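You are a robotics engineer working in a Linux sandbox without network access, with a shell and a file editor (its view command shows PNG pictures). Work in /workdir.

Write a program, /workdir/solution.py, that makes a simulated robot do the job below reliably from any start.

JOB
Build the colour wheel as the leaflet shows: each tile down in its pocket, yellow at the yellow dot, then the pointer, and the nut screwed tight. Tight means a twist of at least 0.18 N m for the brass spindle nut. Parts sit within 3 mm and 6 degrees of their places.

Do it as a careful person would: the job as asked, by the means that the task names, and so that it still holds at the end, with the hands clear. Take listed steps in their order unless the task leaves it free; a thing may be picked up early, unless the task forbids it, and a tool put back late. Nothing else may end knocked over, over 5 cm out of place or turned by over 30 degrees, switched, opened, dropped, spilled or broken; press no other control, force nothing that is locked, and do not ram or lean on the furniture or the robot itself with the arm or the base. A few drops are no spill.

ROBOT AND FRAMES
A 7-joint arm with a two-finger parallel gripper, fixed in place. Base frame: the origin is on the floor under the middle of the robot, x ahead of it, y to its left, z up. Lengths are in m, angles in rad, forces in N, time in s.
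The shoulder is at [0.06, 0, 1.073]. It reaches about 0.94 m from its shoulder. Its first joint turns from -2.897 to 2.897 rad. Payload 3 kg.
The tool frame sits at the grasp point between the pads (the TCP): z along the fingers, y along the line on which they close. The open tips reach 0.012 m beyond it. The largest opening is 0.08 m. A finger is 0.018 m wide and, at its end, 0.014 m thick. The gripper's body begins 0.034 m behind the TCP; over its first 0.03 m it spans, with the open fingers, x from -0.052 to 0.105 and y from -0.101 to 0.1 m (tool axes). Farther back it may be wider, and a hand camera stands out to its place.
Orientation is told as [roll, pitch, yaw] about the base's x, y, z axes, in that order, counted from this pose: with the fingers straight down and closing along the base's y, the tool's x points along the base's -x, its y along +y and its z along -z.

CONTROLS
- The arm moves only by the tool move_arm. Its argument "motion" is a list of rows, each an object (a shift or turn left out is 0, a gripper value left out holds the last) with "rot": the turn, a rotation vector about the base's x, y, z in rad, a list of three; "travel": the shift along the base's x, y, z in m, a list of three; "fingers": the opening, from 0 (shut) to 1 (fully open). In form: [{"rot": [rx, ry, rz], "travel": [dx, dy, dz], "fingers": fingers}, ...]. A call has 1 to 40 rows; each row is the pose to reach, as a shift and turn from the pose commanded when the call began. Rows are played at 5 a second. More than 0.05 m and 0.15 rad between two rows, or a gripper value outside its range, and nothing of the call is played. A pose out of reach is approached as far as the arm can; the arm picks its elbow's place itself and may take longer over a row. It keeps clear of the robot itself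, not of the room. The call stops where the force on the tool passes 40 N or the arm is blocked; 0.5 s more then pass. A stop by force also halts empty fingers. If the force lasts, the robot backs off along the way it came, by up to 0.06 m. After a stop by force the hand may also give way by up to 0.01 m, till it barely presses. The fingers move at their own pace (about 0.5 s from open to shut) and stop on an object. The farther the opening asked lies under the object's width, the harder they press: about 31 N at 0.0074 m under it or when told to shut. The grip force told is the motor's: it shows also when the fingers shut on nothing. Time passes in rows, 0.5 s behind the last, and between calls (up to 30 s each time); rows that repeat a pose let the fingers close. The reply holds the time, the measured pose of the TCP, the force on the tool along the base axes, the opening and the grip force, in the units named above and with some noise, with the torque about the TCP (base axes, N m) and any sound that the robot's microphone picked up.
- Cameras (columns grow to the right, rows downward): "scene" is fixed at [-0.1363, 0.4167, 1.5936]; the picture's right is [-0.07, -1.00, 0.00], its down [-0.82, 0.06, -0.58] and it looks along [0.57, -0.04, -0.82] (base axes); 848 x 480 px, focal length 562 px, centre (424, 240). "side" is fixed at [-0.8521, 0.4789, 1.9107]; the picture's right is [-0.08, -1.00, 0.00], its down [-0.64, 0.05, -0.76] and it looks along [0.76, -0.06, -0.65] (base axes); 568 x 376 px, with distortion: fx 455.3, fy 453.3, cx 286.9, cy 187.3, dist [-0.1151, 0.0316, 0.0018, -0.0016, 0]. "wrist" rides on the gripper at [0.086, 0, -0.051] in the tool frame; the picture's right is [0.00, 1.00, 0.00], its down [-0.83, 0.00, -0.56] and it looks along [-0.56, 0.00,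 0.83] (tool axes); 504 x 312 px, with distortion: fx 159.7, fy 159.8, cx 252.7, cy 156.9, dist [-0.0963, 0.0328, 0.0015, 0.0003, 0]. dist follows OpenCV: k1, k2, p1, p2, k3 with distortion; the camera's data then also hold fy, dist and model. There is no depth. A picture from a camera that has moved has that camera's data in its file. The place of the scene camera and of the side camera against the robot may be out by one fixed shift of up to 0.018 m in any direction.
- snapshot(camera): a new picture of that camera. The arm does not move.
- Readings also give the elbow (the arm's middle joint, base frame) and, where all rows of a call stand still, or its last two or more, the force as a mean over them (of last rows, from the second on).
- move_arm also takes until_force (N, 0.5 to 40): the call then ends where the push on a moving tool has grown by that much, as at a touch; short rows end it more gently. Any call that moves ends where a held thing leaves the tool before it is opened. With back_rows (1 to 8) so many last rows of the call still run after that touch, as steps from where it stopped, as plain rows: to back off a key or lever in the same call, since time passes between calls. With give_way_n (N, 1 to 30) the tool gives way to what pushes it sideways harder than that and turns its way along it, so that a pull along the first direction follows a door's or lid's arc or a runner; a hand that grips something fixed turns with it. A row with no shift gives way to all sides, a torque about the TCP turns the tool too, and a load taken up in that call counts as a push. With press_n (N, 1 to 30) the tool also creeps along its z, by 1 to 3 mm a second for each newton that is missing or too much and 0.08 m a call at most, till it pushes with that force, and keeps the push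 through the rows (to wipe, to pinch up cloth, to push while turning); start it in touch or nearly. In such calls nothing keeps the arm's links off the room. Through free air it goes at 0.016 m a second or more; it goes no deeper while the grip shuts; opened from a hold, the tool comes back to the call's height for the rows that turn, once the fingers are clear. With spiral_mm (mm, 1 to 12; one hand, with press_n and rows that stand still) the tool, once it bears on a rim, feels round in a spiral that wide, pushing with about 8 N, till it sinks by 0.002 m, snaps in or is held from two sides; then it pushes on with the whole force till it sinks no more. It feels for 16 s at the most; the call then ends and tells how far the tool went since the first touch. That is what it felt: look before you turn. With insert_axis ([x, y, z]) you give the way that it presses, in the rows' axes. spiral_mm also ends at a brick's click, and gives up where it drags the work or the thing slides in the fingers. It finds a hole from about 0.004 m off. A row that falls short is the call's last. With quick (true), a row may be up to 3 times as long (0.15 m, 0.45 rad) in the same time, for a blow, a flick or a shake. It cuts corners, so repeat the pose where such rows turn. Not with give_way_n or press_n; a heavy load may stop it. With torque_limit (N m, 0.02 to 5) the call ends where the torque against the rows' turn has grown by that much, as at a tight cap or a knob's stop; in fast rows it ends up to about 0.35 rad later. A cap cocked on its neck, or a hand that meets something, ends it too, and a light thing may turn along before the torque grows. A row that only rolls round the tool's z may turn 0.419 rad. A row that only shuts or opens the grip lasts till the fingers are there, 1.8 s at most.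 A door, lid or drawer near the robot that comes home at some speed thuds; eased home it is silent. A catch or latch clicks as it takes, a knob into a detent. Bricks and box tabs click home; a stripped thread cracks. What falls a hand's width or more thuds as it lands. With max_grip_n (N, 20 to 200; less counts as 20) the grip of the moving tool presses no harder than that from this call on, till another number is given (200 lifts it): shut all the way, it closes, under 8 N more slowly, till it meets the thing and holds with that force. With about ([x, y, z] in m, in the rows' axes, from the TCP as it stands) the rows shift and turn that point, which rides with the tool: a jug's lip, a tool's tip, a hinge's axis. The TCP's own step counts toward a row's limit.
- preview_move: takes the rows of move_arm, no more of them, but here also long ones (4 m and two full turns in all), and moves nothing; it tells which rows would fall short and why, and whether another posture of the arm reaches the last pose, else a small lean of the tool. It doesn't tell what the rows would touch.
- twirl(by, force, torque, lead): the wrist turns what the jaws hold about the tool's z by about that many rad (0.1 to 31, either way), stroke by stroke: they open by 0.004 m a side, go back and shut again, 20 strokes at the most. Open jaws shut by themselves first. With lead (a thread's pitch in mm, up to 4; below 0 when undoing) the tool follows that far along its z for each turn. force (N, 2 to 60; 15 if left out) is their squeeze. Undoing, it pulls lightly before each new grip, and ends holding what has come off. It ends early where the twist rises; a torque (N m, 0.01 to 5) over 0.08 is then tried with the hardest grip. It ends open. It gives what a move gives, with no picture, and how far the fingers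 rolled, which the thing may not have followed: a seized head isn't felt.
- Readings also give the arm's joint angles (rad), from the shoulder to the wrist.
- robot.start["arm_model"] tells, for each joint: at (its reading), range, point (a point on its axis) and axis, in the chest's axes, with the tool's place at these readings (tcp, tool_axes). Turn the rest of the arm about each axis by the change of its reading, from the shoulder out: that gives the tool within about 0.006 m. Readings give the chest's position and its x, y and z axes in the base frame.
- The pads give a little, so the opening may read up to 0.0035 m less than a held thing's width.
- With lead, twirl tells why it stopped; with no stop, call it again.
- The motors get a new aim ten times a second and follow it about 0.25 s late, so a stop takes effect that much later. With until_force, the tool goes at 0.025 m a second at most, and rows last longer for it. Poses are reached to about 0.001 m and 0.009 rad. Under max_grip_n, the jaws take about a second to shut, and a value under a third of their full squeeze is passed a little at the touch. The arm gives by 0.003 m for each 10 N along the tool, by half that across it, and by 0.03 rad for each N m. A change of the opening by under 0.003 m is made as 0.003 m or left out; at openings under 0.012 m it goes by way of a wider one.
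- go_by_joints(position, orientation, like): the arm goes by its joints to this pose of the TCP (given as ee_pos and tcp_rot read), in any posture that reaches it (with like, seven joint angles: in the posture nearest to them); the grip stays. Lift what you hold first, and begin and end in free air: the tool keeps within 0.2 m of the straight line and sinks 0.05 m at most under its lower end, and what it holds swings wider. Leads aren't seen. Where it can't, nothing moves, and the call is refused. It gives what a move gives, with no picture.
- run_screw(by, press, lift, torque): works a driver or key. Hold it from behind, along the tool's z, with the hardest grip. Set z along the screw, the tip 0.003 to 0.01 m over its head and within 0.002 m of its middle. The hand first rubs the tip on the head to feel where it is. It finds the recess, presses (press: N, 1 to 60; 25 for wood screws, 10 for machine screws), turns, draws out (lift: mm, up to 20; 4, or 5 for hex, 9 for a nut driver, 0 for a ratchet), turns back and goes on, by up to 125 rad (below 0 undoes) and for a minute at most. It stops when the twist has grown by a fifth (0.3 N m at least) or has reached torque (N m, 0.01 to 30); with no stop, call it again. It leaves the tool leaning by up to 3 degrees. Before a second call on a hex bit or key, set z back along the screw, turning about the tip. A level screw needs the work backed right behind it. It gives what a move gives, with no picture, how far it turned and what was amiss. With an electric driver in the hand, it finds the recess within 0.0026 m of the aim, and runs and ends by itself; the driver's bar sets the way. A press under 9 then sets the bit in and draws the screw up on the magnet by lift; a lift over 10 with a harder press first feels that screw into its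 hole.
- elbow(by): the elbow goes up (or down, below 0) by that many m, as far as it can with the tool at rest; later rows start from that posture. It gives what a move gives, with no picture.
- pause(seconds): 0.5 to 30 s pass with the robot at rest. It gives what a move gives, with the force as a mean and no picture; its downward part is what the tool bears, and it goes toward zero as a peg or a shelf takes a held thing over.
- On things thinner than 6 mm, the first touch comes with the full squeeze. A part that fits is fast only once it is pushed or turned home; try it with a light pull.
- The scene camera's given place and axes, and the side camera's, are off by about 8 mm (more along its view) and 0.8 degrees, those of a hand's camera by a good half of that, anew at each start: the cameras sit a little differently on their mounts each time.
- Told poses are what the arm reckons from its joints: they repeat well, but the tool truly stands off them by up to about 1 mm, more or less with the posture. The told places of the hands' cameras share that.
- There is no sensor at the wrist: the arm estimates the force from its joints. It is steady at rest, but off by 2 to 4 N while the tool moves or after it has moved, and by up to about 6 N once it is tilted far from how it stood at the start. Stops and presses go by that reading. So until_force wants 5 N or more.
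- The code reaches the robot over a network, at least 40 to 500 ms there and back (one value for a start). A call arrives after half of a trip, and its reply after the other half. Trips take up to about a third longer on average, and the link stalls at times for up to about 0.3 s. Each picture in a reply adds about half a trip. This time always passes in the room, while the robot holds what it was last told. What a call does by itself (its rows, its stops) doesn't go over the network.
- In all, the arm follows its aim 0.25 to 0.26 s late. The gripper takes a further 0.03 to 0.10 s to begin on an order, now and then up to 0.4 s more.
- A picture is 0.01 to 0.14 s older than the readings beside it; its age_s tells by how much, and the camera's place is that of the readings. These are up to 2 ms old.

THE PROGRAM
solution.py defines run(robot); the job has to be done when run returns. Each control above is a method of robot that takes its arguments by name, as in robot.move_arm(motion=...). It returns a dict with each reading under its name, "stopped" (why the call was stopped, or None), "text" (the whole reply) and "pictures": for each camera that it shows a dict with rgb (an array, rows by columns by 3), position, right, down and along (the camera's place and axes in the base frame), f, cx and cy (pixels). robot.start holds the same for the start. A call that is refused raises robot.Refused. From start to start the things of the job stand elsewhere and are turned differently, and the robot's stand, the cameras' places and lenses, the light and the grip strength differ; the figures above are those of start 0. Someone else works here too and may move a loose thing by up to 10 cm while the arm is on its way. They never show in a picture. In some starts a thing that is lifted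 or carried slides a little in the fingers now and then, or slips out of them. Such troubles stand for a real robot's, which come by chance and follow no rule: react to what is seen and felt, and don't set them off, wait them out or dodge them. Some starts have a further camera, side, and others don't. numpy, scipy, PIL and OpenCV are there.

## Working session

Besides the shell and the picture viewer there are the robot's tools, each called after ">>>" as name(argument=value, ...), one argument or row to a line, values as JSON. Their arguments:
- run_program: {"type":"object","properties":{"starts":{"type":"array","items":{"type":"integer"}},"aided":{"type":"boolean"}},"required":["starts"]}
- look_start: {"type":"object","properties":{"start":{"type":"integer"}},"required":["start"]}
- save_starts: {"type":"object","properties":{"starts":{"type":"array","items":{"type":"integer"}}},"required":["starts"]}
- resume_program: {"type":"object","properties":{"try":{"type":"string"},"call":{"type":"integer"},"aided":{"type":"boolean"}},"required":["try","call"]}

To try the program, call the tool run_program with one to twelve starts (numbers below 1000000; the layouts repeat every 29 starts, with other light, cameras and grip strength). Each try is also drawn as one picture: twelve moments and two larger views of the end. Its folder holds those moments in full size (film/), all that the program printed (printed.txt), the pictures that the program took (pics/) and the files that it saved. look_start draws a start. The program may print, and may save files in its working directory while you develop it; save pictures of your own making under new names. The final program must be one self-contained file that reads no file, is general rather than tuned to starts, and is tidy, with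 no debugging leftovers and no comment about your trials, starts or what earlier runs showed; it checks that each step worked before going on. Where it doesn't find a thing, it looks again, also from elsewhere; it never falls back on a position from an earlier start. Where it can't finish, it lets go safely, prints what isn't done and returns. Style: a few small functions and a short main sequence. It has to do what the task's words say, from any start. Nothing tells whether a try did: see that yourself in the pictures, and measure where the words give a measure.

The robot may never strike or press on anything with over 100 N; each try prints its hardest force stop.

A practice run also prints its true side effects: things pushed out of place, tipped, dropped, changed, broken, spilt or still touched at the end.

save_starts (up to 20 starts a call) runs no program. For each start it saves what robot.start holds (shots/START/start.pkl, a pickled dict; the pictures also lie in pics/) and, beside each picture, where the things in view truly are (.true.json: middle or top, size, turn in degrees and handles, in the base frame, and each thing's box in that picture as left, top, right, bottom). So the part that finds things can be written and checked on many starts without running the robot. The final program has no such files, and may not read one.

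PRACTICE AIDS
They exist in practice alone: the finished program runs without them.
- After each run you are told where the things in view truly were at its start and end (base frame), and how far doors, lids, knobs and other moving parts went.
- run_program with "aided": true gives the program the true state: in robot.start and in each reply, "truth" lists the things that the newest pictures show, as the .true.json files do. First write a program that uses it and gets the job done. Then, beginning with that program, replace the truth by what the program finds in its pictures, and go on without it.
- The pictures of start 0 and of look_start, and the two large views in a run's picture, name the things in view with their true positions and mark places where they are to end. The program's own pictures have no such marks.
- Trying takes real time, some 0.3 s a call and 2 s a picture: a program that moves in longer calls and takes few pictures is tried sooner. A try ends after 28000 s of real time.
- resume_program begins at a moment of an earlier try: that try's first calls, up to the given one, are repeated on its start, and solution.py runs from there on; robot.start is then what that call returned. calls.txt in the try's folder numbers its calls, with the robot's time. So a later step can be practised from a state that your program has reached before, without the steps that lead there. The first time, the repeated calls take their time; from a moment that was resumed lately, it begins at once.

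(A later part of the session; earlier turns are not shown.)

```bash
cd /workdir; cat src/c_arm.py src/d_bench.py
```

```text
# ---------------------------------------------------------------- the arm

SHOULDER = np.array([0.06, 0.0, 1.073])
UPPER_ARM, FOREARM, FOREARM_BEND, WRIST_OFFSET, TOOL_LENGTH = 0.3266, 0.3928, 12.1 * DEG, 0.088, 0.207
FINGERS_DOWN = np.diag([-1.0, 1.0, -1.0, 1.0])
MAX_OPENING = 0.08
WIND_RANGE = (-1.65, 3.3)  # the tool's yaw less the arm's bearing that the last joint allows
TOUCH = 8  # N

# Boxes round the robot, each as its lowest and highest corner in mm.
HAND_BOXES = [((-22, -102, -100), (22, 102, -34)), ((-32, -102, -100), (32, 102, -55)),
              ((-52, -15, -90), (0, 15, -50)), ((0, -15, -100), (105, 15, -45)), ((-45, -90, -160), (45, 45, -100))]
WRIST_BOXES = [((-48, -46, -52), (132, 46, 82))]
FOREARM_BOXES = [((-330, -56, -55), (0, 130, 55)), ((0, 0, -45), (50, 130, 45))]


def tool_pose(stance):
    return frame(*stance) @ FINGERS_DOWN


def bearing(point):
    return np.arctan2(point[1] - SHOULDER[1], point[0] - SHOULDER[0])


def radius(point):
    return np.linalg.norm(point[:2] - SHOULDER[:2])


def polar_stance(angle, distance_out, z, pitch, wind):
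    return np.r_[SHOULDER[:2] + distance_out * np.array([np.cos(angle), np.sin(angle)]), z, 0, pitch, angle + wind]


def stance_of(tool, near_yaw=None):
    """The stance of a tool pose, wound as near to the given yaw as can be, or else within the wrist's range."""
    stance = np.r_[tool[:3, 3], Rotation.from_matrix((tool @ FINGERS_DOWN)[:3, :3]).as_euler("xyz")]
    near_yaw = bearing(stance) + np.mean(WIND_RANGE) if near_yaw is None else near_yaw
    stance[5] = near_yaw + wrap(stance[5] - near_yaw)
    return stance


def raised(stance, by):
    return stance + by * np.eye(6)[2]


def between(start, goal, step):
    """Evenly spaced stances after the start, up to the goal."""
    count = int(max(np.linalg.norm(goal[:3] - start[:3]) / step, abs(goal[3:] - start[3:]).sum() / 0.14)) + 1
    return np.linspace(start, goal, count + 1)[1:]


def links(tool):
    """The frames of the wrist and the forearm with the elbow up, and the reach that is left."""
    along, flange = tool[:3, 2], tool[:3, 3] - TOOL_LENGTH * tool[:3, 2]
    left = unit(np.cross(UP, flange - SHOULDER))
    hinge = unit(left - along * (left @ along))
    for _ in range(3):
        centre = flange - WRIST_OFFSET * np.cross(along, hinge)
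        stretch = np.linalg.norm(centre - SHOULDER)
        dip = np.arccos(min(1, (stretch ** 2 + FOREARM ** 2 - UPPER_ARM ** 2) / (2 * stretch * FOREARM)))
        forearm = Rotation.from_rotvec(left * (dip + FOREARM_BEND)).apply((centre - SHOULDER) / stretch)
        across = np.cross(forearm, along)
        hinge = unit(np.copysign(1, across @ left) * across + 0.2 * (left - along * (left @ along)))
    frames = [np.r_[np.c_[x, hinge, np.cross(x, hinge), centre], [[0, 0, 0, 1]]]
              for x in (np.cross(along, hinge), unit(forearm - hinge * (forearm @ hinge)))]
    return *frames, UPPER_ARM + FOREARM - stretch


def finger_boxes(opening):
    inner = opening / 2 / MM
    for half, thickness, back, tip in ((9, 16, -8, 12), (11, 28, -34, -8)):
        yield (-half, inner, back), (half, inner + thickness, tip)
        yield (-half, -inner - thickness, back), (half, -inner, tip)


def gaps(stance, points, opening, load=()):
    """How far each point is from the robot. `load` holds the corners of a carried thing, in the tool frame."""
    tool = tool_pose(stance)
    wrist, forearm, _ = links(tool)
    carried = [(np.min(load, 0) / MM, np.max(load, 0) / MM)] if len(load) else []
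    nearest = np.full(len(points), np.inf)
    for pose, boxes in ((tool, [*HAND_BOXES, *finger_boxes(opening), *carried]),
                        (wrist, WRIST_BOXES), (forearm, FOREARM_BOXES)):
        local = ((points[:, :3] - pose[:3, 3]) @ pose[:3, :3] / MM).T
        for low, high in boxes:
            nearest = np.minimum(nearest, sum((x - np.clip(x, a, b)) ** 2 for x, a, b in zip(local, low, high)))
    return np.sqrt(nearest) * MM


def reachable(stance):
    return WIND_RANGE[0] < stance[5] - bearing(stance) < WIND_RANGE[1] and links(tool_pose(stance))[2] > 5 * MM


class Arm:
    """Keeps the last reading and the last commanded stance."""

    def __init__(self, robot):
        self.robot, self.reading, self.mount = robot, robot.start, np.eye(4)
        self.aim = self.wound_stance()

    def wound_stance(self):
        """The measured stance, with the wrist's winding read from the last joint."""
        return stance_of(self.tool, bearing(self.reading["ee_pos"]) - self.reading["joint angles"][6])

    @property
    def tool(self):
        return tool_pose([*self.reading["ee_pos"], *self.reading["tcp_rot"]])

    @property
    def stance(self):
        return stance_of(self.tool, self.aim[5])

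    @property
    def opening(self):
        return self.reading["width"]

    def play(self, stances, opening=None, **options):
        """Plays stances as the rows of one call. Returns why it was stopped, if it was."""
        rows, start = [], frame(*self.aim)
        for stance in stances:
            turn = Rotation.from_matrix((frame(*stance) @ inverse(start))[:3, :3]).as_rotvec()
            rows.append({"travel": (stance[:3] - self.aim[:3]).tolist(), "rot": turn.tolist()})
            if opening is not None:
                rows[-1]["fingers"] = float(np.clip(opening / MAX_OPENING, 0, 1))
        self.reading, self.aim = self.robot.move_arm(motion=rows, **options), stances[-1].copy()
        stopped = self.reading["stopped"]
        if stopped and "row's line" in stopped:
            way = unit(self.aim[:3] - start[:3, 3])
            self.aim[:3] += way * (way @ (self.stance - self.aim)[:3])
        elif stopped or "press_n" in options:
            self.aim = self.stance
        return stopped

    def move(self, goal, opening=None, step=0.04, **options):
        """Goes straight to a stance. Returns why it was stopped, if it was."""
        path = between(self.aim, goal, step)
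        for leg in np.array_split(path, (len(path) + 19) // 20):
            if self.play(leg, opening, **options):
                return self.reading["stopped"]

    def go(self, goal, opening=None, **options):
        """Moves through free air and makes sure that the tool arrives."""
        stopped = self.move(goal, opening, **options)
        if not stopped and (self.elbow_swing() > 0.08 or not self.arrived(goal)):
            self.reading = self.robot.elbow(by=0.1)
            self.aim = self.stance
            stopped = self.move(goal, opening, **options)
        if stopped or not self.arrived(goal):
            self.aim = self.stance
            raise Trouble(f"the arm did not get there ({stopped or 'out of reach'})")

    def elbow_swing(self):
        """How far the elbow has strayed from the upright plane through the shoulder and the wrist."""
        return abs(unit(np.cross(UP, links(self.tool)[0][:3, 3] - SHOULDER)) @ (self.reading["elbow"] - SHOULDER))

    def arrived(self, goal):
        miss = abs(self.stance - goal)
        return miss[:3].max() < 4 * MM and miss[3:].max() < 0.04

    def grip(self, opening):
        self.play([self.aim], opening)

    def twirl(self, by, **options):
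        """Turns the nut, clockwise above 0. Returns why it was stopped, if it was."""
        self.reading = self.robot.twirl(by=by, lead=float(np.copysign(THREAD_PITCH_MM, by)), **options)
        self.aim = self.wound_stance()
        return self.reading["stopped"]

    def look(self):
        return View(self.robot.snapshot(camera="wrist")["pictures"]["wrist"], self.mount, self.tool, self.opening)


# ---------------------------------------------------------------- the bench, and finding things on it

SURVEY_HEIGHT = 0.34
LYING = [3 * MM, 3 * MM, 0, 0, 0, 0.1]  # the slack of a thing that lies flat at a known height
ANYHOW = [4 * MM, 4 * MM, 6 * MM, 0.12, 0.12, 0.12]
TRAY_BODY = Shape("tray", [Prism(polygon(TRAY_RADIUS), 0, TRAY_TOP - 1 * MM), *tray_shape([]).solids], None, None)


class Bench:
    """What is known of the bench: the tray, the parts, and whatever else stands there."""

    def __init__(self):
        self.parts, self.tray, self.height = parts_list(), None, BENCH_HEIGHT
        self.others = np.zeros((0, 3))  # points on things that are not of the kit
        self.area = np.zeros((0, 2))  # places that are known to be on the bench
        self.held = self.grip = None  # the part in the hand, and its pose in the tool frame
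        self.grip_is_sure = False
        self.jaws_middle = 0.0  # where the hand camera sees it, along the tool's y

    def under(self, pose):
        return frame(*pose[:2, 3], self.height)

    def lies_flat(self, part):
        return abs(part.pose[2, 3] - self.height) < 0.1 * MM and tilt(part.pose) < 0.1 * DEG

    def tray_model(self):
        return tray_shape([(p.shape.kind, heading(p.seat)) for p in self.parts
                           if p.shape.kind in POCKETS and not p.seated])

    def seat(self, part):
        part.pose, part.lost, part.seated = self.tray @ part.seat, False, True

    def move_tray(self, pose):
        self.tray = pose
        for part in self.parts:
            if part.seated:
                part.pose = pose @ part.seat

    def lying(self, but=None):
        return [p for p in self.parts if p.pose is not None and p not in (but, self.held)]

    def blockers(self, near, but=None):
        """The shapes and poses of the parts that may hide things near a pose."""
        return [(p.shape, p.pose) for p in self.lying(but) if distance(p.pose, near) < 0.15]

    def obstacles(self, but=None):
        """Points to keep clear of, with the berth that each needs as a fourth column."""
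        groups = [(self.others[self.others[:, 2] > self.height + LOW_THING], 6 * MM)]
        groups += [(apply(p.pose, p.shape.corners()), 1.5 * MM) for p in self.lying(but)]
        if self.tray is not None:
            top = rim(polygon(TRAY_RADIUS, 60), TRAY_TOP, spacing=1)[:, :3]
            groups += [(apply(self.tray, top), 1.5 * MM), (apply(self.tray, tray_shape([]).corners()), 4 * MM)]
        return np.vstack([np.c_[points, np.full(len(points), berth)] for points, berth in groups])


def survey(arm, bench, centre):
    """Takes two rows of pictures from high above the kit: one on the near side, one on the far side."""
    angle, out, z = bearing(centre), radius(centre), bench.height + SURVEY_HEIGHT
    sweep, rows = np.linspace(0.39, -0.39, 7) / out, []
    for stances in ([polar_stance(angle + a, out - 0.09, z, 0.5, 0) for a in sweep],
                    [polar_stance(angle - 0.85 * a, out + 0.06, z, 0.75, np.pi) for a in sweep]):
        rows.append([])
        for stance in stances:
            travel(arm, bench, stance, 0)
            rows[-1].append(arm.look())
    return rows


def look_around(arm, bench, spot):
    """Pictures of a spot from three sides, from as near as the hand can safely get."""
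    obstacles, angle, views = bench.obstacles(), bearing(spot), []
    for wind in sorted((-1.2, 0.9, 3.0), key=lambda w: abs(angle + w - arm.aim[5])):
        for back, height in itertools.product(np.arange(0.01, 0.2, 0.02), (0.14, 0.17, 0.2)):
            stance = polar_stance(angle, radius(spot) - back, bench.height + height, 0, wind)
            if reachable(stance) and leeway(stance, obstacles, MAX_OPENING).min() > 12 * MM:
                travel(arm, bench, stance, MAX_OPENING)
                views.append(arm.look())
                break
    if not views:
        raise Trouble("the hand camera cannot be brought to look there")
    return views


def sight_tray(robot, bench, attempt):
    """Roughly where the tray is, as a fixed camera sees it."""
    cameras = [name for name in ("scene", "side") if name in robot.start["pictures"]]
    camera = cameras[attempt % len(cameras)]
    view = View(robot.snapshot(camera=camera)["pictures"][camera])
    pose, score = match(bench.tray_model(), [view], frame(0.3, 0, bench.height), 0.7, 3 * MM, step=10 * DEG)[0]
    if score < 0.3 or not 0.3 < radius(pose[:, 3]) < 0.8:
        raise Trouble(f"the {camera} camera does not show the tray")
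    return pose


def measure_tray(arm, bench, rough, high_views):
    """Measures the tray and the hand camera's mount from four sides, and turns the tray's x to the yellow dot."""
    shape = bench.tray_model()
    pose = match(shape, high_views, bench.under(rough), 0.1, step=3 * DEG)[0][0]
    angle, out, views = bearing(pose[:, 3]), radius(pose[:, 3]), []
    arm.go(polar_stance(angle, out - 0.05, arm.aim[2], 0.45, np.pi))
    for short, height, pitch, wind in ((0.05, 0.19, 0.45, np.pi), (0.03, 0.16, 0, 1.5),
                                       (0.02, 0.16, 0.4, 0), (0.03, 0.16, 0, -1.5)):
        arm.go(polar_stance(angle, out - short, bench.height + height, pitch, wind))
        views.append(arm.look())
    for used, reaches in ((views, (8, 6, 4, 3, 2)), (views + high_views, (3, 2, 1.5, 1.2))):
        pose, agreement = fit(shape, pose, used, [0.01, 0.01, 0.01, 0, 0, 0.05], reaches,
                              mount_slack=[5 * MM] * 3 + [0.01] * 3)
        arm.mount = inverse(views[0].told) @ views[0].pose
        for view in high_views:
            view.remount(arm.mount)
    if agreement < 0.75:
        raise Trouble("the tray could not be measured")
    dot = rim(polygon(6 * MM, 12), POCKET_FLOOR)[:, :3] + [33 * MM, 0, 0]
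    hues = np.array([colour_at(views, shape, pose @ frame(yaw=k * 120 * DEG), dot)[0] for k in range(3)])
    wanted = [COLOURS[colour][0] for colour in ("yellow", "blue", "red")]
    errors = [abs(wrap(np.roll(hues, -k) - wanted, 360)).max() for k in range(3)]
    if min(errors) > 35:
        raise Trouble("the tray's dots could not be read")
    bench.tray, bench.height = pose @ frame(yaw=np.argmin(errors) * 120 * DEG), pose[2, 3]
    return views


def track_tray(bench, views, in_hand=()):
    """Measures the tray again, since it is loose."""
    shape, start = bench.tray_model(), bench.tray
    for _ in range(2):
        pose, agreement = fit(shape, start, views, [2 * MM, 2 * MM, 1 * MM, 0, 0, 0.01],
                              blockers=[*bench.blockers(start), *in_hand])
        if agreement > 0.6:
            return bench.move_tray(pose)
        found = match(shape, views, bench.under(bench.tray), 0.12, step=3 * DEG)[0][0]
        start = bench.under(found) @ frame(yaw=heading(start) + wrap(heading(found) - heading(start), 120 * DEG))
    raise Trouble("the tray is not to be seen where it was")


def colour_error(part, colour):
    """How far a colour is from a part's; over 1 it is not that part's."""
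    hue, saturation, value = colour
    if part.hue is None:
        return saturation * value / 0.25
    return abs(wrap(hue - part.hue, 360)) / 22 + (saturation < 0.15)


def sightings(shape, views, plane, half, count):
    """The likely poses of a shape that lies flat, each with its quality and colour."""
    found = []
    for pose, score in match(shape, views, plane, half, count=count):
        pose, agreement = fit(shape, pose, views, LYING)
        if score > 0.25 and agreement > 0.65:
            found.append((pose, score * agreement, top_colour(views, shape, pose)))
    return found


def mismatch(part, pose, quality, colour):
    """How badly a sighting suits a part; at 1 it is not that part."""
    elsewhere = part.pose is None or distance(pose, part.pose) > 15 * MM
    return min(1, colour_error(part, colour) + 0.2 * elsewhere + 0.3 * (1 - quality))


def identify(bench, kind, views, near, half):
    """Looks for the loose parts of one kind on the bench, notes where they lie and returns those it found."""
    parts = [p for p in bench.parts if p.shape.kind == kind and not p.seated and p is not bench.held]
    found = sightings(parts[0].shape, views, bench.under(near), half, 1 if half < 20 * MM else len(parts) + 5)
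    costs = np.array([[mismatch(part, *s) for s in found] for part in parts]).reshape(len(parts), -1)
    pairs = [(parts[i], found[j]) for i, j in zip(*linear_sum_assignment(costs)) if costs[i, j] < 1]
    for part, (pose, _, _) in pairs:
        part.pose, part.lost = pose, False
    return [part for part, _ in pairs]


def find_askew(bench, part, views):
    """Looks near its last place for a part that leans, or lies on other things. Returns its pose or None."""
    shape, blockers = part.shape, bench.blockers(part.pose, part) + [(TRAY_BODY, bench.tray)]
    leans = [(0, 0)] + [(lean * DEG, k * 2 * np.pi / count) for lean, count in ((13, 6), (26, 12)) for k in range(count)]
    guesses = []
    for height, (lean, way) in itertools.product(np.arange(8, 70, 20) * MM, leans):
        plane = bench.under(part.pose) @ frame(z=height, pitch=lean, yaw=way)
        guesses += [(score, pose, view) for view in views[:2] for pose, score in match(shape, [view], plane, 0.06, count=3)
                    if colour_error(part, top_colour([view], shape, pose)) < 0.6]
    best = (0.62, None)
    for _, pose, view in sorted(guesses, key=lambda guess: -guess[0])[:30]:
        pose = fit(shape, pose, [view], ANYHOW, (4, 3, 2), blockers)[0]
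        pose, agreement = fit(shape, pose, views, ANYHOW, (8, 5, 3, 2, 1.5, 1.2), blockers)
        if agreement > best[0] and colour_error(part, top_colour(views, shape, pose)) < 0.6:
            best = agreement, pose
    return best[1]


def take_stock(bench, rows, more_views=()):
    """Notes from a survey where the loose parts lie and what else stands in the arm's way."""
    for kind in {p.shape.kind for p in bench.parts if not p.seated and p is not bench.held}:
        identify(bench, kind, [*rows[0], *rows[1], *more_views], bench.tray, 0.6)
    places = np.array([p.pose[:2, 3] for p in bench.lying()] + list(bench.tray[:2, 3] + polygon(TRAY_RADIUS - 20 * MM, 36)))
    bench.area = np.r_[bench.area, places]
    points = standing_things(rows, bench.height)
    of_the_kit = (cKDTree(places).query(points[:, :2])[0] < 45 * MM) & (points[:, 2] < bench.height + LOW_THING)
    of_the_kit |= np.linalg.norm(points[:, :2] - bench.tray[:2, 3], axis=1) < TRAY_RADIUS
    bench.others = shell(points[~of_the_kit], bench.height)


def explore(arm, bench, attempt):
    """Finds the tray, the parts, and what else stands on the bench."""
    rough = sight_tray(arm.robot, bench, attempt)
    rows = survey(arm, bench, rough[:, 3])
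    take_stock(bench, rows, measure_tray(arm, bench, rough, rows[0] + rows[1]))
```

```bash
cd /workdir; cat src/e_plan.py src/f_work.py src/z_debug.py
```

```text
# ---------------------------------------------------------------- planning

PICK_HOVER, PLACE_HOVER = 60 * MM, 40 * MM
RELEASE_GAP = 10 * MM  # by how much the fingers open to let go


@dataclass
class Grasp:
    """How a part is taken: the tool's yaw against it, its lean about the closing line and its shift along it."""
    yaw: float
    pitch: float = 0.0
    shift: float = 0.0

    def opening(self, shape):
        return shape.grip_width + 24 * MM + 1.5 * abs(self.shift)

    def tool(self, shape, shut=False):
        """The tool in the part's frame. A leaning tool holds with the corners of its tips."""
        lean = np.sin(self.pitch)
        offset = frame(10 * MM * lean, 0 if shut else self.shift, shape.grip_height + 3 * MM * abs(lean))
        return frame(yaw=self.yaw) @ offset @ frame(pitch=self.pitch) @ FINGERS_DOWN


def leeway(stance, obstacles, opening, load=()):
    """By how much the robot clears the berth of each obstacle point near it."""
    near = obstacles[np.linalg.norm(obstacles[:, :2] - stance[:2], axis=1) < 0.4]
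    return np.r_[gaps(stance, near, opening, load) - near[:, 3], 1]


def hazard(bench, obstacles, stance, opening):
    """How cramped it is to come down to a stance; infinite where it cannot be done."""
    if not reachable(stance):
        return np.inf
    room = np.min([leeway(raised(stance, by), obstacles, opening) for by in (0, PICK_HOVER / 2, PICK_HOVER)], 0)
    if room.min() <= 0:
        return np.inf
    # Low things may carry pins too thin to be seen, so the hand had better not pass over them.
    others = bench.others[np.linalg.norm(bench.others[:, :2] - stance[:2], axis=1) < 0.25]
    others = np.c_[others[:, :2], np.maximum(others[:, 2], bench.height + 0.1)]
    return (0.5 * np.log1p(np.exp(-gaps(stance, others, opening) / (12 * MM)).sum())
            + 1.5 * np.log1p(np.exp(-room / (5 * MM)).sum()))


def pick_options(bench, part, pose, pitches):
    """The grasps by which a part at this pose can be picked up, each with its cost, the best first."""
    obstacles, options = bench.obstacles(part), []
    yaws = np.arange(0, 360, 360 / (part.shape.flats or 36)) * DEG
    for grasp in itertools.starmap(Grasp, itertools.product(yaws, pitches, (0, -25 * MM, 25 * MM))):
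        stance = stance_of(pose @ grasp.tool(part.shape))
        cost = hazard(bench, obstacles, stance, grasp.opening(part.shape))
        if np.isfinite(cost):
            strain = 3 * np.exp(-links(tool_pose(stance))[2] / (10 * MM))
            options.append((cost + strain + 2 * abs(grasp.pitch) + 100 * abs(grasp.shift), grasp))
    return sorted(options, key=lambda option: option[0])


def direct_grasp(bench, part, pose):
    """The best upright grasp that takes a part from this pose to its seat, or None."""
    obstacles, best = bench.obstacles(part), (np.inf, None)
    for cost, grasp in pick_options(bench, part, pose, [0]):
        if cost < best[0]:
            start, end = (stance_of(p @ grasp.tool(part.shape, True)) for p in (pose, bench.tray @ part.seat))
            cost += hazard(bench, obstacles, end, part.shape.grip_width + RELEASE_GAP) + 0.3 * abs(end[5] - start[5])
            cost += 0.3 * abs(end[5] - bearing(end) - np.mean(WIND_RANGE))
            best = min(best, (cost, grasp), key=lambda option: option[0])
    return best[1]


def any_grasp(bench, part):
    """The best grasp that only has to fetch a part from where it lies."""
    pitches = np.arange(-45, 46, 7.5) * DEG
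    options = pick_options(bench, part, part.pose, [0]) or pick_options(bench, part, part.pose, pitches)
    if not options:
        raise Trouble(f"the {part.name} is out of reach")
    return options[0][1]


def fits_to_seat(bench):
    """Whether the held part can be seated as it is held."""
    part = bench.held
    stance = stance_of(bench.tray @ part.seat @ inverse(bench.grip))
    return (bench.grip_is_sure and abs(stance[3:5]).max() < 5 * DEG and reachable(stance)
            and leeway(stance, bench.obstacles(), part.shape.grip_width + RELEASE_GAP).min() > -1.5 * MM)


def bench_spots(bench, spacing):
    """A grid of places on the bench, among the parts."""
    grid = square_grid(bench.under(bench.tray), 0.6, spacing).reshape(-1, 3)
    return grid[Delaunay(bench.area).find_simplex(grid[:, :2]) >= 0]


def free_spot(bench, part, grip, tool):
    """A pose on the bench where a part held in this grip can be put down, and from which it can be seated."""
    obstacles, size = bench.obstacles(part), np.hypot(*part.shape.corners()[:, :2].T).max()
    spots = bench_spots(bench, 20 * MM)
    spots = spots[cKDTree(np.r_[obstacles[:, :2], bench.others[:, :2]]).query(spots[:, :2])[0] > size + 12 * MM]
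    spots = [s for s in spots if np.linalg.norm(s - bench.tray[:3, 3]) > TRAY_RADIUS and radius(s) < 0.77]
    for turn in (0, 0.4, -0.4, 0.8, -0.8, 1.6, -1.6):
        for spot in sorted(spots, key=lambda s: np.linalg.norm(s - tool[:3, 3]))[:40]:
            pose = frame(*spot, yaw=heading(tool @ grip) + bearing(spot) - bearing(tool[:, 3]) + turn)
            stance = stance_of(pose @ inverse(grip))
            if hazard(bench, obstacles, stance, part.shape.grip_width + RELEASE_GAP) < 4 and direct_grasp(bench, part, pose):
                return pose
    raise Trouble(f"there is no free spot for the {part.name}")


def routes(bench, start, goal):
    """Ways between two stances, the low and short ones first. Those with a stop turn the hand there."""
    stops = [] if bench.tray is None else sorted(
        bench_spots(bench, 50 * MM)[:, :2], key=lambda s: np.linalg.norm(s - start[:2]) + np.linalg.norm(s - goal[:2]))
    for z in sorted({max(start[2], goal[2], bench.height + h) for h in (0.088, 0.13, 0.2, SURVEY_HEIGHT)}):
        up, over = raised(start, z - start[2]), raised(goal, z - goal[2])
        yield [start, up, over, goal]
        for stop in stops:
            yield [start, up, np.r_[stop, up[2:]], np.r_[stop, over[2:]], over, goal]


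def travel(arm, bench, goal, opening=None):
    """Brings the tool to a stance by a way that is clear."""
    obstacles, width = bench.obstacles(), max(arm.opening, opening or 0)
    load = () if bench.held is None else apply(bench.grip, bench.held.shape.corners())
    needed = min(4 * MM, *(leeway(s, obstacles, width, load).min() - 1 * MM for s in (arm.aim, goal)))
    for route in routes(bench, arm.aim, goal):
        stops = [s for s, later in zip(route[1:], route[2:])
                 if min(abs(s - later).max(), abs(s - arm.aim).max()) > 4 * MM] + [goal]
        stances = np.vstack([between(a, b, 15 * MM) for a, b in zip([arm.aim] + stops, stops)])
        if all(links(tool_pose(s))[2] > 0 and leeway(s, obstacles, width, load).min() > needed
               for s in [*stances[::5], *stances]):
            for stance in stops:
                arm.go(stance, opening)
            return
    raise Trouble("there is no clear way for the arm")


# ---------------------------------------------------------------- handling the parts

IN_HAND = [1.5 * MM, 0.6 * MM, 1.5 * MM, 0.001, 0.02, 0.08]  # the slack of a held part, in the tool frame
NUT_TORQUE, TIGHT = 0.33, 0.25  # N m: the twist that is aimed at, and the least reading that counts as tight
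MAX_ATTEMPTS = 10


def is_home(bench, part, pose):
    miss = inverse(bench.tray @ part.seat) @ pose
    turn = wrap(heading(miss), 2 * np.pi / part.shape.symmetry)
    return (np.linalg.norm(miss[:2, 3]) < 2 * MM and miss[2, 3] < 1.5 * MM and tilt(miss) < 2.5 * DEG
            and (abs(turn) < 4 * DEG or part.shape.kind == "nut"))


def seen_home(bench, part, views):
    """Whether the pictures show a part down in its seat."""
    seat = bench.tray @ part.seat
    blockers = bench.blockers(seat, part) + [(TRAY_BODY, bench.tray)]
    pose, agreement = fit(part.shape, seat, views, [0.6 * MM, 0.6 * MM, 2 * MM, 0.04, 0.04, 0.03], blockers=blockers)
    note(f"HOME? {part.name} {agreement:.2f} {show(inverse(seat) @ pose)}")
    return agreement > 0.6 and is_home(bench, part, pose)


def search(arm, bench, part):
    """Looks for a lost part: closely round its last place, then over the whole bench."""
    if part.pose is not None:
        views = look_around(arm, bench, part.pose[:, 3])
        if distance(part.pose, bench.tray) < TRAY_RADIUS:
            track_tray(bench, views)
            if part.shape.kind != "nut" and seen_home(bench, part, views):
                return bench.seat(part)
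        if part not in identify(bench, part.shape.kind, views, part.pose, 0.14):
            pose = find_askew(bench, part, views)
            note(f"ASKEW {part.name} {None if pose is None else show(inverse(bench.tray @ part.seat) @ pose)}")
            if pose is not None:
                part.pose, part.lost = pose, False
    if part.lost:
        take_stock(bench, survey(arm, bench, bench.tray[:, 3]))
    if part.lost:
        raise Trouble(f"the {part.name} was not found")


def confirm_place(arm, bench, part):
    """Measures the part under the hand again, since someone may have moved it."""
    expected, view = part.pose, arm.look()
    if not any(part in identify(bench, part.shape.kind, [view], expected, half) for half in (15 * MM, 0.14)):
        part.lost = True
        raise Trouble(f"the {part.name} is no longer where it was")
    turn = wrap(heading(part.pose) - heading(expected), 2 * np.pi / part.shape.symmetry)
    part.pose = part.pose @ frame(yaw=heading(expected) + turn - heading(part.pose))
    if distance(part.pose, expected) > 5 * MM or abs(turn) > 10 * DEG and part.shape.kind != "nut":
        raise Trouble(f"the {part.name} has moved")


def pick(arm, bench, part, grasp):
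    shape = part.shape
    travel(arm, bench, raised(stance_of(part.pose @ grasp.tool(shape)), PICK_HOVER), grasp.opening(shape))
    if bench.lies_flat(part):
        confirm_place(arm, bench, part)
    stance = stance_of(part.pose @ grasp.tool(shape), arm.aim[5])
    arm.go(raised(stance, PICK_HOVER - 20 * MM))
    part.lost = True
    if arm.move(stance, until_force=TOUCH):
        raise Trouble(f"the hand met something on its way down to the {part.name}")
    arm.grip(0)
    if not -2 * MM < arm.opening - shape.grip_width < 6 * MM:
        raise Trouble(f"the fingers shut to {arm.opening / MM:.1f} mm, which is not the {part.name}")
    bench.held, bench.grip, part.lost = part, inverse(arm.tool) @ part.pose, False
    bench.grip[1, 3] = bench.jaws_middle
    bench.grip_is_sure = bench.lies_flat(part) and grasp.pitch == 0 and arm.opening < shape.grip_width + 1 * MM
    arm.go(raised(arm.aim, PICK_HOVER), step=0.02)


def measure_grip(arm, bench, view):
    """Measures how the held part sits in the fingers, since it may have slid."""
    part, blockers = bench.held, [(TRAY_BODY, bench.tray)]
    fits = [fit(part.shape, arm.tool @ bench.grip, [view], IN_HAND, reaches, blockers, arm.tool)
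            for reaches in ((2, 1.5, 1.2), (5, 3, 2, 1.5, 1.2))]
    pose, agreement = fits[int(fits[1][1] > fits[0][1] + 0.05)]
    note(f"GRIP {part.name} {fits[0][1]:.2f} {fits[1][1]:.2f} {show(inverse(arm.tool) @ pose @ inverse(bench.grip))}")
    if agreement < 0.5:
        bench.grip_is_sure = False
        return
    bench.grip = inverse(arm.tool) @ pose
    if bench.grip_is_sure:
        bench.jaws_middle += 0.3 * (bench.grip[1, 3] - bench.jaws_middle)


def let_go(arm, bench):
    part, bench.held = bench.held, None
    part.pose, part.lost = arm.tool @ bench.grip, True
    arm.grip(arm.opening + RELEASE_GAP)
    arm.go(raised(arm.aim, PLACE_HOVER), step=0.02)


def put_down(arm, bench):
    """Lays the held part on a free spot of the bench, from where it can be taken afresh."""
    part = bench.held
    pose = free_spot(bench, part, bench.grip, arm.tool)
    stance = stance_of(pose @ inverse(bench.grip))
    travel(arm, bench, raised(stance, PICK_HOVER))
    arm.go(raised(stance, 35 * MM), step=0.02)
    arm.move(raised(stance, -3 * MM), step=3 * MM, until_force=TOUCH)
    if arm.stance[2] > stance[2] + 10 * MM:
        bench.others = np.r_[bench.others, [pose[:3, 3]]]
        raise Trouble(f"the spot for the {part.name} is not free")
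    let_go(arm, bench)
    part.pose, part.lost = pose, False


def bring_to_seat(arm, bench):
    """Holds the part over its seat and returns the stance at which it would be home."""
    part = bench.held
    travel(arm, bench, raised(stance_of(bench.tray @ part.seat @ inverse(bench.grip)), PLACE_HOVER))
    view = arm.look()
    measure_grip(arm, bench, view)
    track_tray(bench, [view], [(part.shape, arm.tool @ bench.grip)])
    if not fits_to_seat(bench):
        raise Trouble(f"the {part.name} has shifted in the fingers")
    stance = stance_of(bench.tray @ part.seat @ inverse(bench.grip), arm.aim[5])
    arm.go(raised(stance, PLACE_HOVER - 3 * MM))
    return stance


def ease_in(arm, stance, mouth):
    """Lowers the held part into a fit that begins `mouth` above the stance, feeling for it where it catches."""
    arm.go(raised(stance, mouth + 4 * MM), step=0.02)
    stages = [(height, 1.2 * MM) for height in np.arange(mouth - 3 * MM, 1 * MM, -4 * MM)] + [(-1 * MM, 3.5 * MM)]
    for height, allowed in stages:
        arm.move(raised(stance, height), step=2 * MM)
        note(f"EASE {height / MM:.0f} {((arm.stance - stance)[:3] / MM).round(1).tolist()}")
        if arm.stance[2] - arm.aim[2] > allowed:
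            arm.play([arm.aim] * 5, press_n=8, spiral_mm=3)
            note(f"SPIRAL {((arm.stance - stance)[:3] / MM).round(1).tolist()} {arm.reading['stopped']}")
            return


def insert(arm, bench):
    """Sets the held tile into its pocket, or the pointer onto the spindle."""
    part = bench.held
    mouth = TRAY_TOP - POCKET_FLOOR if part.shape.kind in POCKETS else SPINDLE_TOP - SPINDLE_SHOULDER
    ease_in(arm, bring_to_seat(arm, bench), mouth)
    let_go(arm, bench)
    views = [arm.look()]
    track_tray(bench, views)
    if not seen_home(bench, part, views):
        raise Trouble(f"the {part.name} does not seem to sit right")
    bench.seat(part)


def twist(arm):
    """Takes hold of the nut, tries to turn it on and returns the torque with which it resists."""
    loose = arm.opening
    back = 60 * DEG if arm.aim[5] - bearing(arm.aim) < np.mean(WIND_RANGE) else 0
    arm.move(np.r_[arm.aim[:3], 0, 0, arm.aim[5] + back])
    arm.grip(0)
    before = arm.reading["torque"][2]
    stopped = arm.play(arm.aim - np.outer(np.arange(1, 21), 0.01 * np.eye(6)[5]), torque_limit=NUT_TORQUE)
    torque = NUT_TORQUE if stopped else arm.reading["torque"][2] - before
    note(f"NUT twist {before} {arm.reading['torque'][2]} {stopped}")
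    arm.grip(loose)
    return torque


def unscrew(arm, bench, nut, stance):
    """Takes a nut that has not gone home off the spindle again."""
    travel(arm, bench, raised(stance, PLACE_HOVER), nut.shape.grip_width + 16 * MM)
    arm.move(stance, until_force=TOUCH)
    if any(arm.twirl(-25) for _ in range(4)) and abs(arm.opening - nut.shape.grip_width) < 3 * MM:
        bench.held, bench.grip_is_sure, nut.lost = nut, False, False


def screw_on(arm, bench):
    """Sets the held nut on the spindle and turns it till it is tight."""
    nut, stance = bench.held, bring_to_seat(arm, bench)
    ease_in(arm, raised(stance, THREAD_LENGTH), SPINDLE_TOP - nut.seat[2, 3] - THREAD_LENGTH)
    for _ in range(6):
        arm.twirl(25, torque=NUT_TORQUE)
        note(f"NUT {((arm.stance - stance)[:3] / MM).round(1).tolist()} {arm.reading['fingers rolled']} {arm.reading['strokes']} {arm.reading['stopped']}")
        if tight := twist(arm) > TIGHT:
            break
    stance = arm.aim
    let_go(arm, bench)
    views = look_around(arm, bench, bench.tray[:, 3])
    track_tray(bench, views)
    if not (tight and seen_home(bench, nut, views)):
        unscrew(arm, bench, nut, stance)
        raise Trouble("the nut has not gone home")
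    bench.seat(nut)


def advance(arm, bench, part):
    """Takes a part one stage further toward its seat, from wherever it is."""
    if part.lost:
        return search(arm, bench, part)
    if bench.held is None:
        grasp = bench.lies_flat(part) and direct_grasp(bench, part, part.pose)
        pick(arm, bench, part, grasp or any_grasp(bench, part))
    if not fits_to_seat(bench):
        put_down(arm, bench)
    elif part.shape.kind == "nut":
        screw_on(arm, bench)
    else:
        insert(arm, bench)


def recover(arm, bench):
    """Gets the hand clear after a stage that failed."""
    if bench.held is not None and arm.opening < bench.held.shape.grip_width - 3 * MM:
        bench.held.pose, bench.held.lost, bench.held = bench.under(arm.tool @ bench.grip), True, None
    if arm.aim[2] < bench.height + 0.12:
        if bench.held is None and arm.reading["finger_force"] > 5:
            arm.grip(arm.opening + RELEASE_GAP)
        arm.move(raised(arm.aim, bench.height + 0.125 - arm.aim[2]), step=0.02)


def next_part(bench):
    """The handiest part of the first step that is not finished, or None."""
    left = [p for p in bench.parts if not p.seated]
    return min(left, default=None, key=lambda p: (p is not bench.held, p.step, p.pose is None,
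                                                  not p.lost, p.attempts // 4, p.pose is None or radius(p.pose[:, 3])))


def run(robot):
    arm, bench = Arm(robot), Bench()
    explore(arm, bench, 0)
    while (part := next_part(bench)) and part.attempts < MAX_ATTEMPTS:
        part.attempts += 1
        try:
            advance(arm, bench, part)
        except Trouble as trouble:
            print(f"{trouble}; trying again")
            recover(arm, bench)
    arm.move(raised(arm.aim, 0.1))
    views = look_around(arm, bench, bench.tray[:, 3])
    track_tray(bench, views)
    for part in bench.parts:
        seen_home(bench, part, views)


# ---- development instrumentation
import time as _time, pickle as _pickle, traceback as _tb
_log = None
_state = {}
def note(text):
    global _log
    if _log is None: _log = open("log.txt", "w")
    print(text, file=_log, flush=True)
def show(pose):
    return f"{(pose[:3, 3] * 1000).round(1).tolist()} {np.degrees(Rotation.from_matrix(pose[:3, :3]).as_euler('xyz')).round(1).tolist()}"
def _wrap(name, after):
    f = globals()[name]
    def g(*a, **k):
        t = _time.process_time(); r = f(*a, **k); after(r, _time.process_time() - t, *a, **k); return r
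    globals()[name] = g
_run = run
class _Spy:
    def __init__(self, robot): self._r, self.n = robot, 0
    def __getattr__(self, name):
        f = getattr(self._r, name)
        if not callable(f) or isinstance(f, type): return f
        def g(**k):
            self.n += 1; r = f(**k)
            extra = {a: b for a, b in r.items() if a not in ('stopped','text','time','ee_pos','tcp_rot','force','torque','width','finger_force','joint angles','elbow','chest position','chest axes','pictures','mean force','taken') and not a.startswith('joints allow')}
            if name == 'snapshot': note(f"#{self.n} snap {k['camera']}")
            else: note(f"#{self.n} {name} {len(k.get('motion', []))} {({a: b for a, b in k.items() if a != 'motion'}) or ''} t={r['time']} p={r['ee_pos']} r={r['tcp_rot']} F={r['force']} w={r['width']} q={np.round(r['joint angles'], 2).tolist()} {'STOP ' + r['stopped'] if r['stopped'] else ''} {extra or ''}")
            return r
        return g
def run(robot):
    t = _time.time(); spy = _Spy(robot)
    _wrap("fit", lambda r, dt, shape, pose, views, *a, **k: len(views) < 5 and note(f"  fit {shape.kind} ag={r[1]:.2f} d={show(inverse(pose) @ r[0])}"))
    _wrap("direct_grasp", lambda r, dt, bench, part, pose: note(f"PLAN {part.name} {show(pose)} {r and (round(r.yaw / DEG), r.shift)} {dt:.1f}s"))
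    _wrap("free_spot", lambda r, dt, *a: note(f"SPOT {show(r)} {dt:.1f}s"))
    _wrap("sightings", lambda r, dt, shape, *a: note(f"  seen {shape.kind} {dt:.1f}s " + "; ".join(f"{(p[:2, 3] * 1000).round().tolist()} q={q:.2f} hsv={c.round(2).tolist()}" for p, q, c in r)))
    def saved(r, dt, arm, bench, *a):
        note(f"EXPLORED tray {show(bench.tray)} mount {show(arm.mount)} missing {[p.name for p in bench.parts if p.lost]} {dt:.1f}s")
        _pickle.dump((bench.tray, arm.mount, bench.others, {p.name: p.pose for p in bench.parts}), open("bench.pkl", "wb"))
    _wrap("explore", saved)
    _wrap("pick", lambda r, dt, arm, bench, part, grasp: note(f"PICKED {part.name} {np.degrees([grasp.yaw, grasp.pitch]).round().tolist()} {grasp.shift} w={arm.opening}"))
    _init = Trouble.__init__
    def init(self, text): _init(self, text); note(f"TROUBLE {text}")
    Trouble.__init__ = init
    try: _run(spy)
    finally: note(f"END real {_time.time() - t:.0f}s cpu {_time.process_time():.0f}s")
```

```bash
cd /workdir; cat lg.sh sm.sh dev.py ed.py mk.sh; ls runs; grep -n "pointer" runs/015_start2/log.txt | cut -c1-260 | head -50
```

```text
# usage: lg.sh run from to : compact log
sed -n "/^#$2 /,/^#$3 /p" runs/$1/log.txt | sed -e 's/ q=\[[^]]*\]//' -e 's/np.float64//g' -e 's/move_arm/mv/' | cut -c1-${4:-190}
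# usage: sm.sh run : one line per pick
grep -E "^(EXPLORED|TROUBLE|END|SPIRAL|HOME|GRIP|PICKED|ASKEW|NUT|SPOT|DRAG)" runs/$1/log.txt | sed -E 's/ tile//; s/stopped in row [0-9]+: //; s/; the commanded pose.*//; s/, / /g; s/^(GRIP|HOME\?|ASKEW) [a-z]+ (kite|triangle|ring)/\1/; s/it sank and bears again or is held from two sides/ok/; s/np.float64//g' | cut -c1-110 | awk '/^PICKED|^EXPL/{printf "\n"} {printf "%s | ", $0}' | cut -c1-${2:-420}
import glob, json, os, pickle, time, sys
from lib import *
from PIL import Image
MOUNT = np.eye(4); MOUNT[:3, :3] = Rotation.from_matrix(np.c_[[0, 1, 0], [-0.829, 0, -0.559], [-0.559, 0, 0.829]]).as_matrix(); MOUNT[:3, 3] = 0.086, 0, -0.051
def picture(path):
    d = json.load(open(path[:-4] + '.json')); d['rgb'] = np.array(Image.open(path).convert('RGB'))
    for k in ('position', 'right', 'down', 'along'): d[k] = np.array(d[k])
    return d
def view(path, mount=np.eye(4), opening=0.08):
    v = View(picture(path), mount)
    if 'wrist' in path: v.tool = v.told @ inverse(MOUNT); v.opening = opening
    v.path = path
    return v
def wrist(run, **k): return [view(p, **k) for p in sorted(glob.glob(f'runs/{run}/pics/*_wrist.png'))]
def sheet(ims, cols, name='v/a.png', scale=1):
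    h, w = ims[0].shape[:2]; rows = -(-len(ims) // cols); S = np.zeros((rows * h, cols * w, 3), np.uint8)
    for i, im in enumerate(ims): S[i // cols * h:(i // cols + 1) * h, i % cols * w:(i % cols + 1) * w] = im
    if scale != 1: S = cv2.resize(S, None, fx=scale, fy=scale, interpolation=cv2.INTER_AREA if scale < 1 else cv2.INTER_CUBIC)
    Image.fromarray(S).save(name)
def truth(start): 
    out = {}
    for f in glob.glob(f'shots/{start % 29}/pics/*.true.json'):
        for t in json.load(open(f))['things']: out[t['name']] = t
    return out
def overlay(v, shape, pose, blockers=(), half=55, up=5, reach=1.2, centre=None, dots=True):
    c = v.project(apply(pose, np.array([0, 0, 0.012]))) if centre is None else np.array(centre, float)
    M = np.array([[up, 0, up * (half - c[0])], [0, up, up * (half - c[1])]])
    im = cv2.warpAffine(v.rgb, M, (2 * half * up, 2 * half * up), flags=cv2.INTER_CUBIC)
    if dots:
        pts, normals, edge, found = find_edges(v, shape, pose, reach, blockers)
        px = v.project(apply(pose, pts)); miss = ((px - edge) * normals).sum(1)
        for p, m, f in zip(px, miss, found):
            q = (M @ np.r_[p, 1]).round().astype(int)
            cv2.circle(im, tuple(map(int, q)), 2, (0, 255, 0) if f and abs(m) < 0.6 else (255, 0, 0) if f else (255, 255, 255), -1)
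    return im
def run_state(run):
    tray, mount, others, poses = pickle.load(open(f'runs/{run}/bench.pkl', 'rb'))
    b = Bench(); b.tray = tray; b.others = others
    for p in b.parts: p.pose = poses[p.name]
    return b, mount
def call_view(run, n, mount, opening=None):
    import re
    snaps = []; w = 0
    for l in open(f'runs/{run}/log.txt'):
        if l[0] == '#' and ' w=' in l: w = float(re.search(r' w=([-\d.e]+)', l)[1])
        if l[0] == '#' and 'snap wrist' in l: snaps.append((int(l.split()[0][1:]), w))
    files = sorted(glob.glob(f'runs/{run}/pics/*_wrist.png'), key=lambda f: int(os.path.basename(f).split('_')[0]))[1:]
    i = [s[0] for s in snaps].index(n)
    return view(files[i], mount, snaps[i][1] if opening is None else opening)
def survey_views(run, mount):
    return [view(f, mount, 0) for f in sorted(glob.glob(f'runs/{run}/pics/*_wrist.png'), key=lambda f: int(os.path.basename(f).split('_')[0]))[1:19]]
def plot_map(b, size=640):
    im=np.full((size,size,3),255,np.uint8); c=b.tray[:2,3]
    P=lambda p:(int(size/2-(p[1]-c[1])/1.3*size),int(size/2-(p[0]-c[0])/1.3*size))
    for p in b.others[np.argsort(b.others[:,2])]:
        h=p[2]-b.height; col=cv2.applyColorMap(np.uint8([[min(255,h/0.3*255)]]),cv2.COLORMAP_JET)[0,0][::-1]
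        cv2.circle(im,P(p),1,tuple(int(x) for x in (col if h>LOW_THING else (190,190,190))),-1)
    cv2.circle(im,P(c),int(TRAY_RADIUS/1.3*size),(0,0,0),1); cv2.circle(im,P(SHOULDER),6,(0,0,0),-1)
    for p in b.parts:
        if p.pose is not None:
            o=apply(p.pose,np.c_[p.shape.solids[0].outline,np.zeros(len(p.shape.solids[0].outline))])
            col=cv2.cvtColor(np.uint8([[[(p.hue or 0)/2,255,220]]]),cv2.COLOR_HSV2RGB)[0,0]
            cv2.fillConvexPoly(im,np.int32([P(q) for q in o]),tuple(int(x) for x in col))
    return im
def records(run):
    b,m=run_state(run); out=[]
    for d in pickle.load(open(f'runs/{run}/data.pkl','rb')):
        t=d['told']; v=View(dict(rgb=d['rgb'],f=d['focus'][0],fy=d['focus'][1],cx=d['centre'][0],cy=d['centre'][1],dist=d['lens'],right=t[:3,0],down=t[:3,1],along=t[:3,2],position=t[:3,3]),m,d['tool'],d['opening'])
        d['view']=v; d['p']=[p for p in b.parts if p.name==d['part']][0]; out.append(d)
    return b,m,out
def six(p): return np.r_[p[:3,3]*1000,np.degrees(Rotation.from_matrix(p[:3,:3]).as_euler('xyz'))]
A,B,C,D,P,F,Z=['/workdir/src/'+n+'.py' for n in ('a_geometry','b_vision','c_arm','d_bench','e_plan','f_work','z_debug')]
def sub(f,a,b):
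    s=open(f).read(); assert a in s,(f,a); open(f,'w').write(s.replace(a,b,1))
def redef(f,name,text):
    """replace a top-level def"""
    import re
    s=open(f).read(); m=re.search(r'^def '+name+r'\(.*?(?=^\n\n\S|\Z)',s,re.S|re.M); assert m,name
    open(f,'w').write(s[:m.start()]+text.strip('\n')+'\n'+s[m.end():])
cd /workdir; cat src/[a-f]_*.py > final.py; cat final.py src/z_debug.py > solution.py; cat final.py > lib.py
printf '\ndef note(t): pass\ndef show(p): return f"{(p[:3, 3] * 1000).round(1).tolist()} {np.degrees(Rotation.from_matrix(p[:3, :3]).as_euler(%s)).round(1).tolist()}"\n' "'xyz'" >> lib.py
python3 -m pyflakes solution.py 2>/dev/null; python3 -c "import solution"
003_start0
004_start0
005_start0
006_start0
007_start0
007_start26
008_start21
008_start22
009_start17
010_start17
011_start17
011_start22
012_start17
012_start22
013_start17
014_start17
015_start2
015_start3
015_start4
015_start5
015_start6
015_start8
46:  seen pointer 5.1s [938.0, -29.0] q=0.64 hsv=[277.5, 0.03, 0.25]
463:  seen pointer 4.1s [938.0, -29.0] q=0.63 hsv=[253.85, 0.05, 0.27]
672:PLAN pointer [938.1, -28.8, 740.0] [0.0, 0.0, 76.1] None 0.1s
676:  fit pointer ag=0.60 d=[1.3, -1.4, 0.0] [0.0, 0.0, 1.9]
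677:  seen pointer 0.1s 
678:  fit pointer ag=0.60 d=[2.1, -0.2, 0.0] [0.0, 0.0, 1.9]
679:  fit pointer ag=0.57 d=[0.3, -1.0, 0.0] [0.0, 0.0, -1.4]
680:  fit pointer ag=0.57 d=[-1.7, 0.3, 0.0] [0.0, 0.0, 3.0]
681:  fit pointer ag=0.50 d=[-1.7, 2.2, 0.0] [0.0, 0.0, 2.6]
682:  fit pointer ag=0.50 d=[0.3, 1.1, 0.0] [0.0, 0.0, 2.5]
683:  fit pointer ag=0.33 d=[-1.2, -3.0, 0.0] [0.0, 0.0, 0.0]
684:  seen pointer 0.2s 
685:TROUBLE the pointer is no longer where it was
695:  fit pointer ag=0.87 d=[1.2, 0.6, 0.0] [0.0, 0.0, 1.0]
696:  fit pointer ag=0.46 d=[0.0, 0.5, 0.0] [0.0, 0.0, 0.7]
697:  fit pointer ag=0.42 d=[-1.1, -3.0, 0.0] [0.0, 0.0, -3.2]
698:  fit pointer ag=0.39 d=[2.3, 1.8, 0.0] [0.0, 0.0, 2.3]
699:  fit pointer ag=0.34 d=[-1.7, 0.4, 0.0] [0.0, 0.0, -0.7]
700:  fit pointer ag=0.36 d=[-0.0, -0.7, 0.0] [0.0, 0.0, 0.4]
701:  seen pointer 0.4s [938.0, -29.0] q=0.49 hsv=[4.62, 0.06, 0.21]
702:PLAN pointer [937.8, -29.4, 740.0] [0.0, 0.0, 76.0] None 0.1s
711:  fit pointer ag=0.65 d=[1.5, -1.3, 0.0] [0.0, 0.0, 1.9]
712:  seen pointer 0.1s 
713:  fit pointer ag=0.63 d=[2.7, -2.0, 0.0] [0.0, 0.0, 1.8]
714:  fit pointer ag=0.59 d=[0.4, -0.5, 0.0] [0.0, 0.0, -2.0]
715:  fit pointer ag=0.49 d=[-1.6, 0.1, 0.0] [0.0, 0.0, 3.0]
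716:  fit pointer ag=0.51 d=[-1.9, 1.1, 0.0] [0.0, 0.0, 2.7]
717:  fit pointer ag=0.42 d=[1.1, 2.1, 0.0] [0.0, 0.0, 2.3]
718:  fit pointer ag=0.34 d=[-1.0, -2.5, 0.0] [0.0, 0.0, -0.4]
719:  seen pointer 0.2s 
720:TROUBLE the pointer is no longer where it was
730:  fit pointer ag=0.91 d=[0.1, -0.1, 0.0] [0.0, 0.0, 1.0]
731:  fit pointer ag=0.44 d=[0.5, -0.1, 0.0] [0.0, 0.0, 0.9]
732:  fit pointer ag=0.34 d=[-2.5, -2.7, 0.0] [0.0, 0.0, -3.7]
733:  fit pointer ag=0.44 d=[2.6, 1.7, 0.0] [0.0, 0.0, 1.9]
734:  fit pointer ag=0.36 d=[0.6, -1.8, 0.0] [0.0, 0.0, -0.2]
735:  fit pointer ag=0.43 d=[1.0, 0.2, 0.0] [0.0, 0.0, -2.2]
736:  seen pointer 0.4s [938.0, -29.0] q=0.52 hsv=[6.0, 0.05, 0.2]
737:PLAN pointer [937.9, -29.4, 740.0] [0.0, 0.0, 76.0] None 0.1s
744:  fit pointer ag=0.55 d=[0.8, -0.1, 0.0] [0.0, 0.0, 1.4]
745:  seen pointer 0.1s 
746:  fit pointer ag=0.54 d=[1.9, -0.7, 0.0] [0.0, 0.0, 1.4]
747:  fit pointer ag=0.59 d=[-0.9, -1.8, 0.0] [0.0, 0.0, 1.0]
748:  fit pointer ag=0.58 d=[0.5, 0.3, 0.0] [0.0, 0.0, 4.6]
749:  fit pointer ag=0.50 d=[-0.4, 0.1, 0.0] [0.0, 0.0, -0.3]
750:  fit pointer ag=0.47 d=[0.5, -4.4, 0.0] [0.0, 0.0, -1.9]
751:  fit pointer ag=0.40 d=[-1.7, -2.7, 0.0] [0.0, 0.0, -0.9]
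752:  seen pointer 0.2s 
753:TROUBLE the pointer is no longer where it was
763:  fit pointer ag=0.92 d=[0.1, 0.2, 0.0] [0.0, 0.0, 0.9]
```

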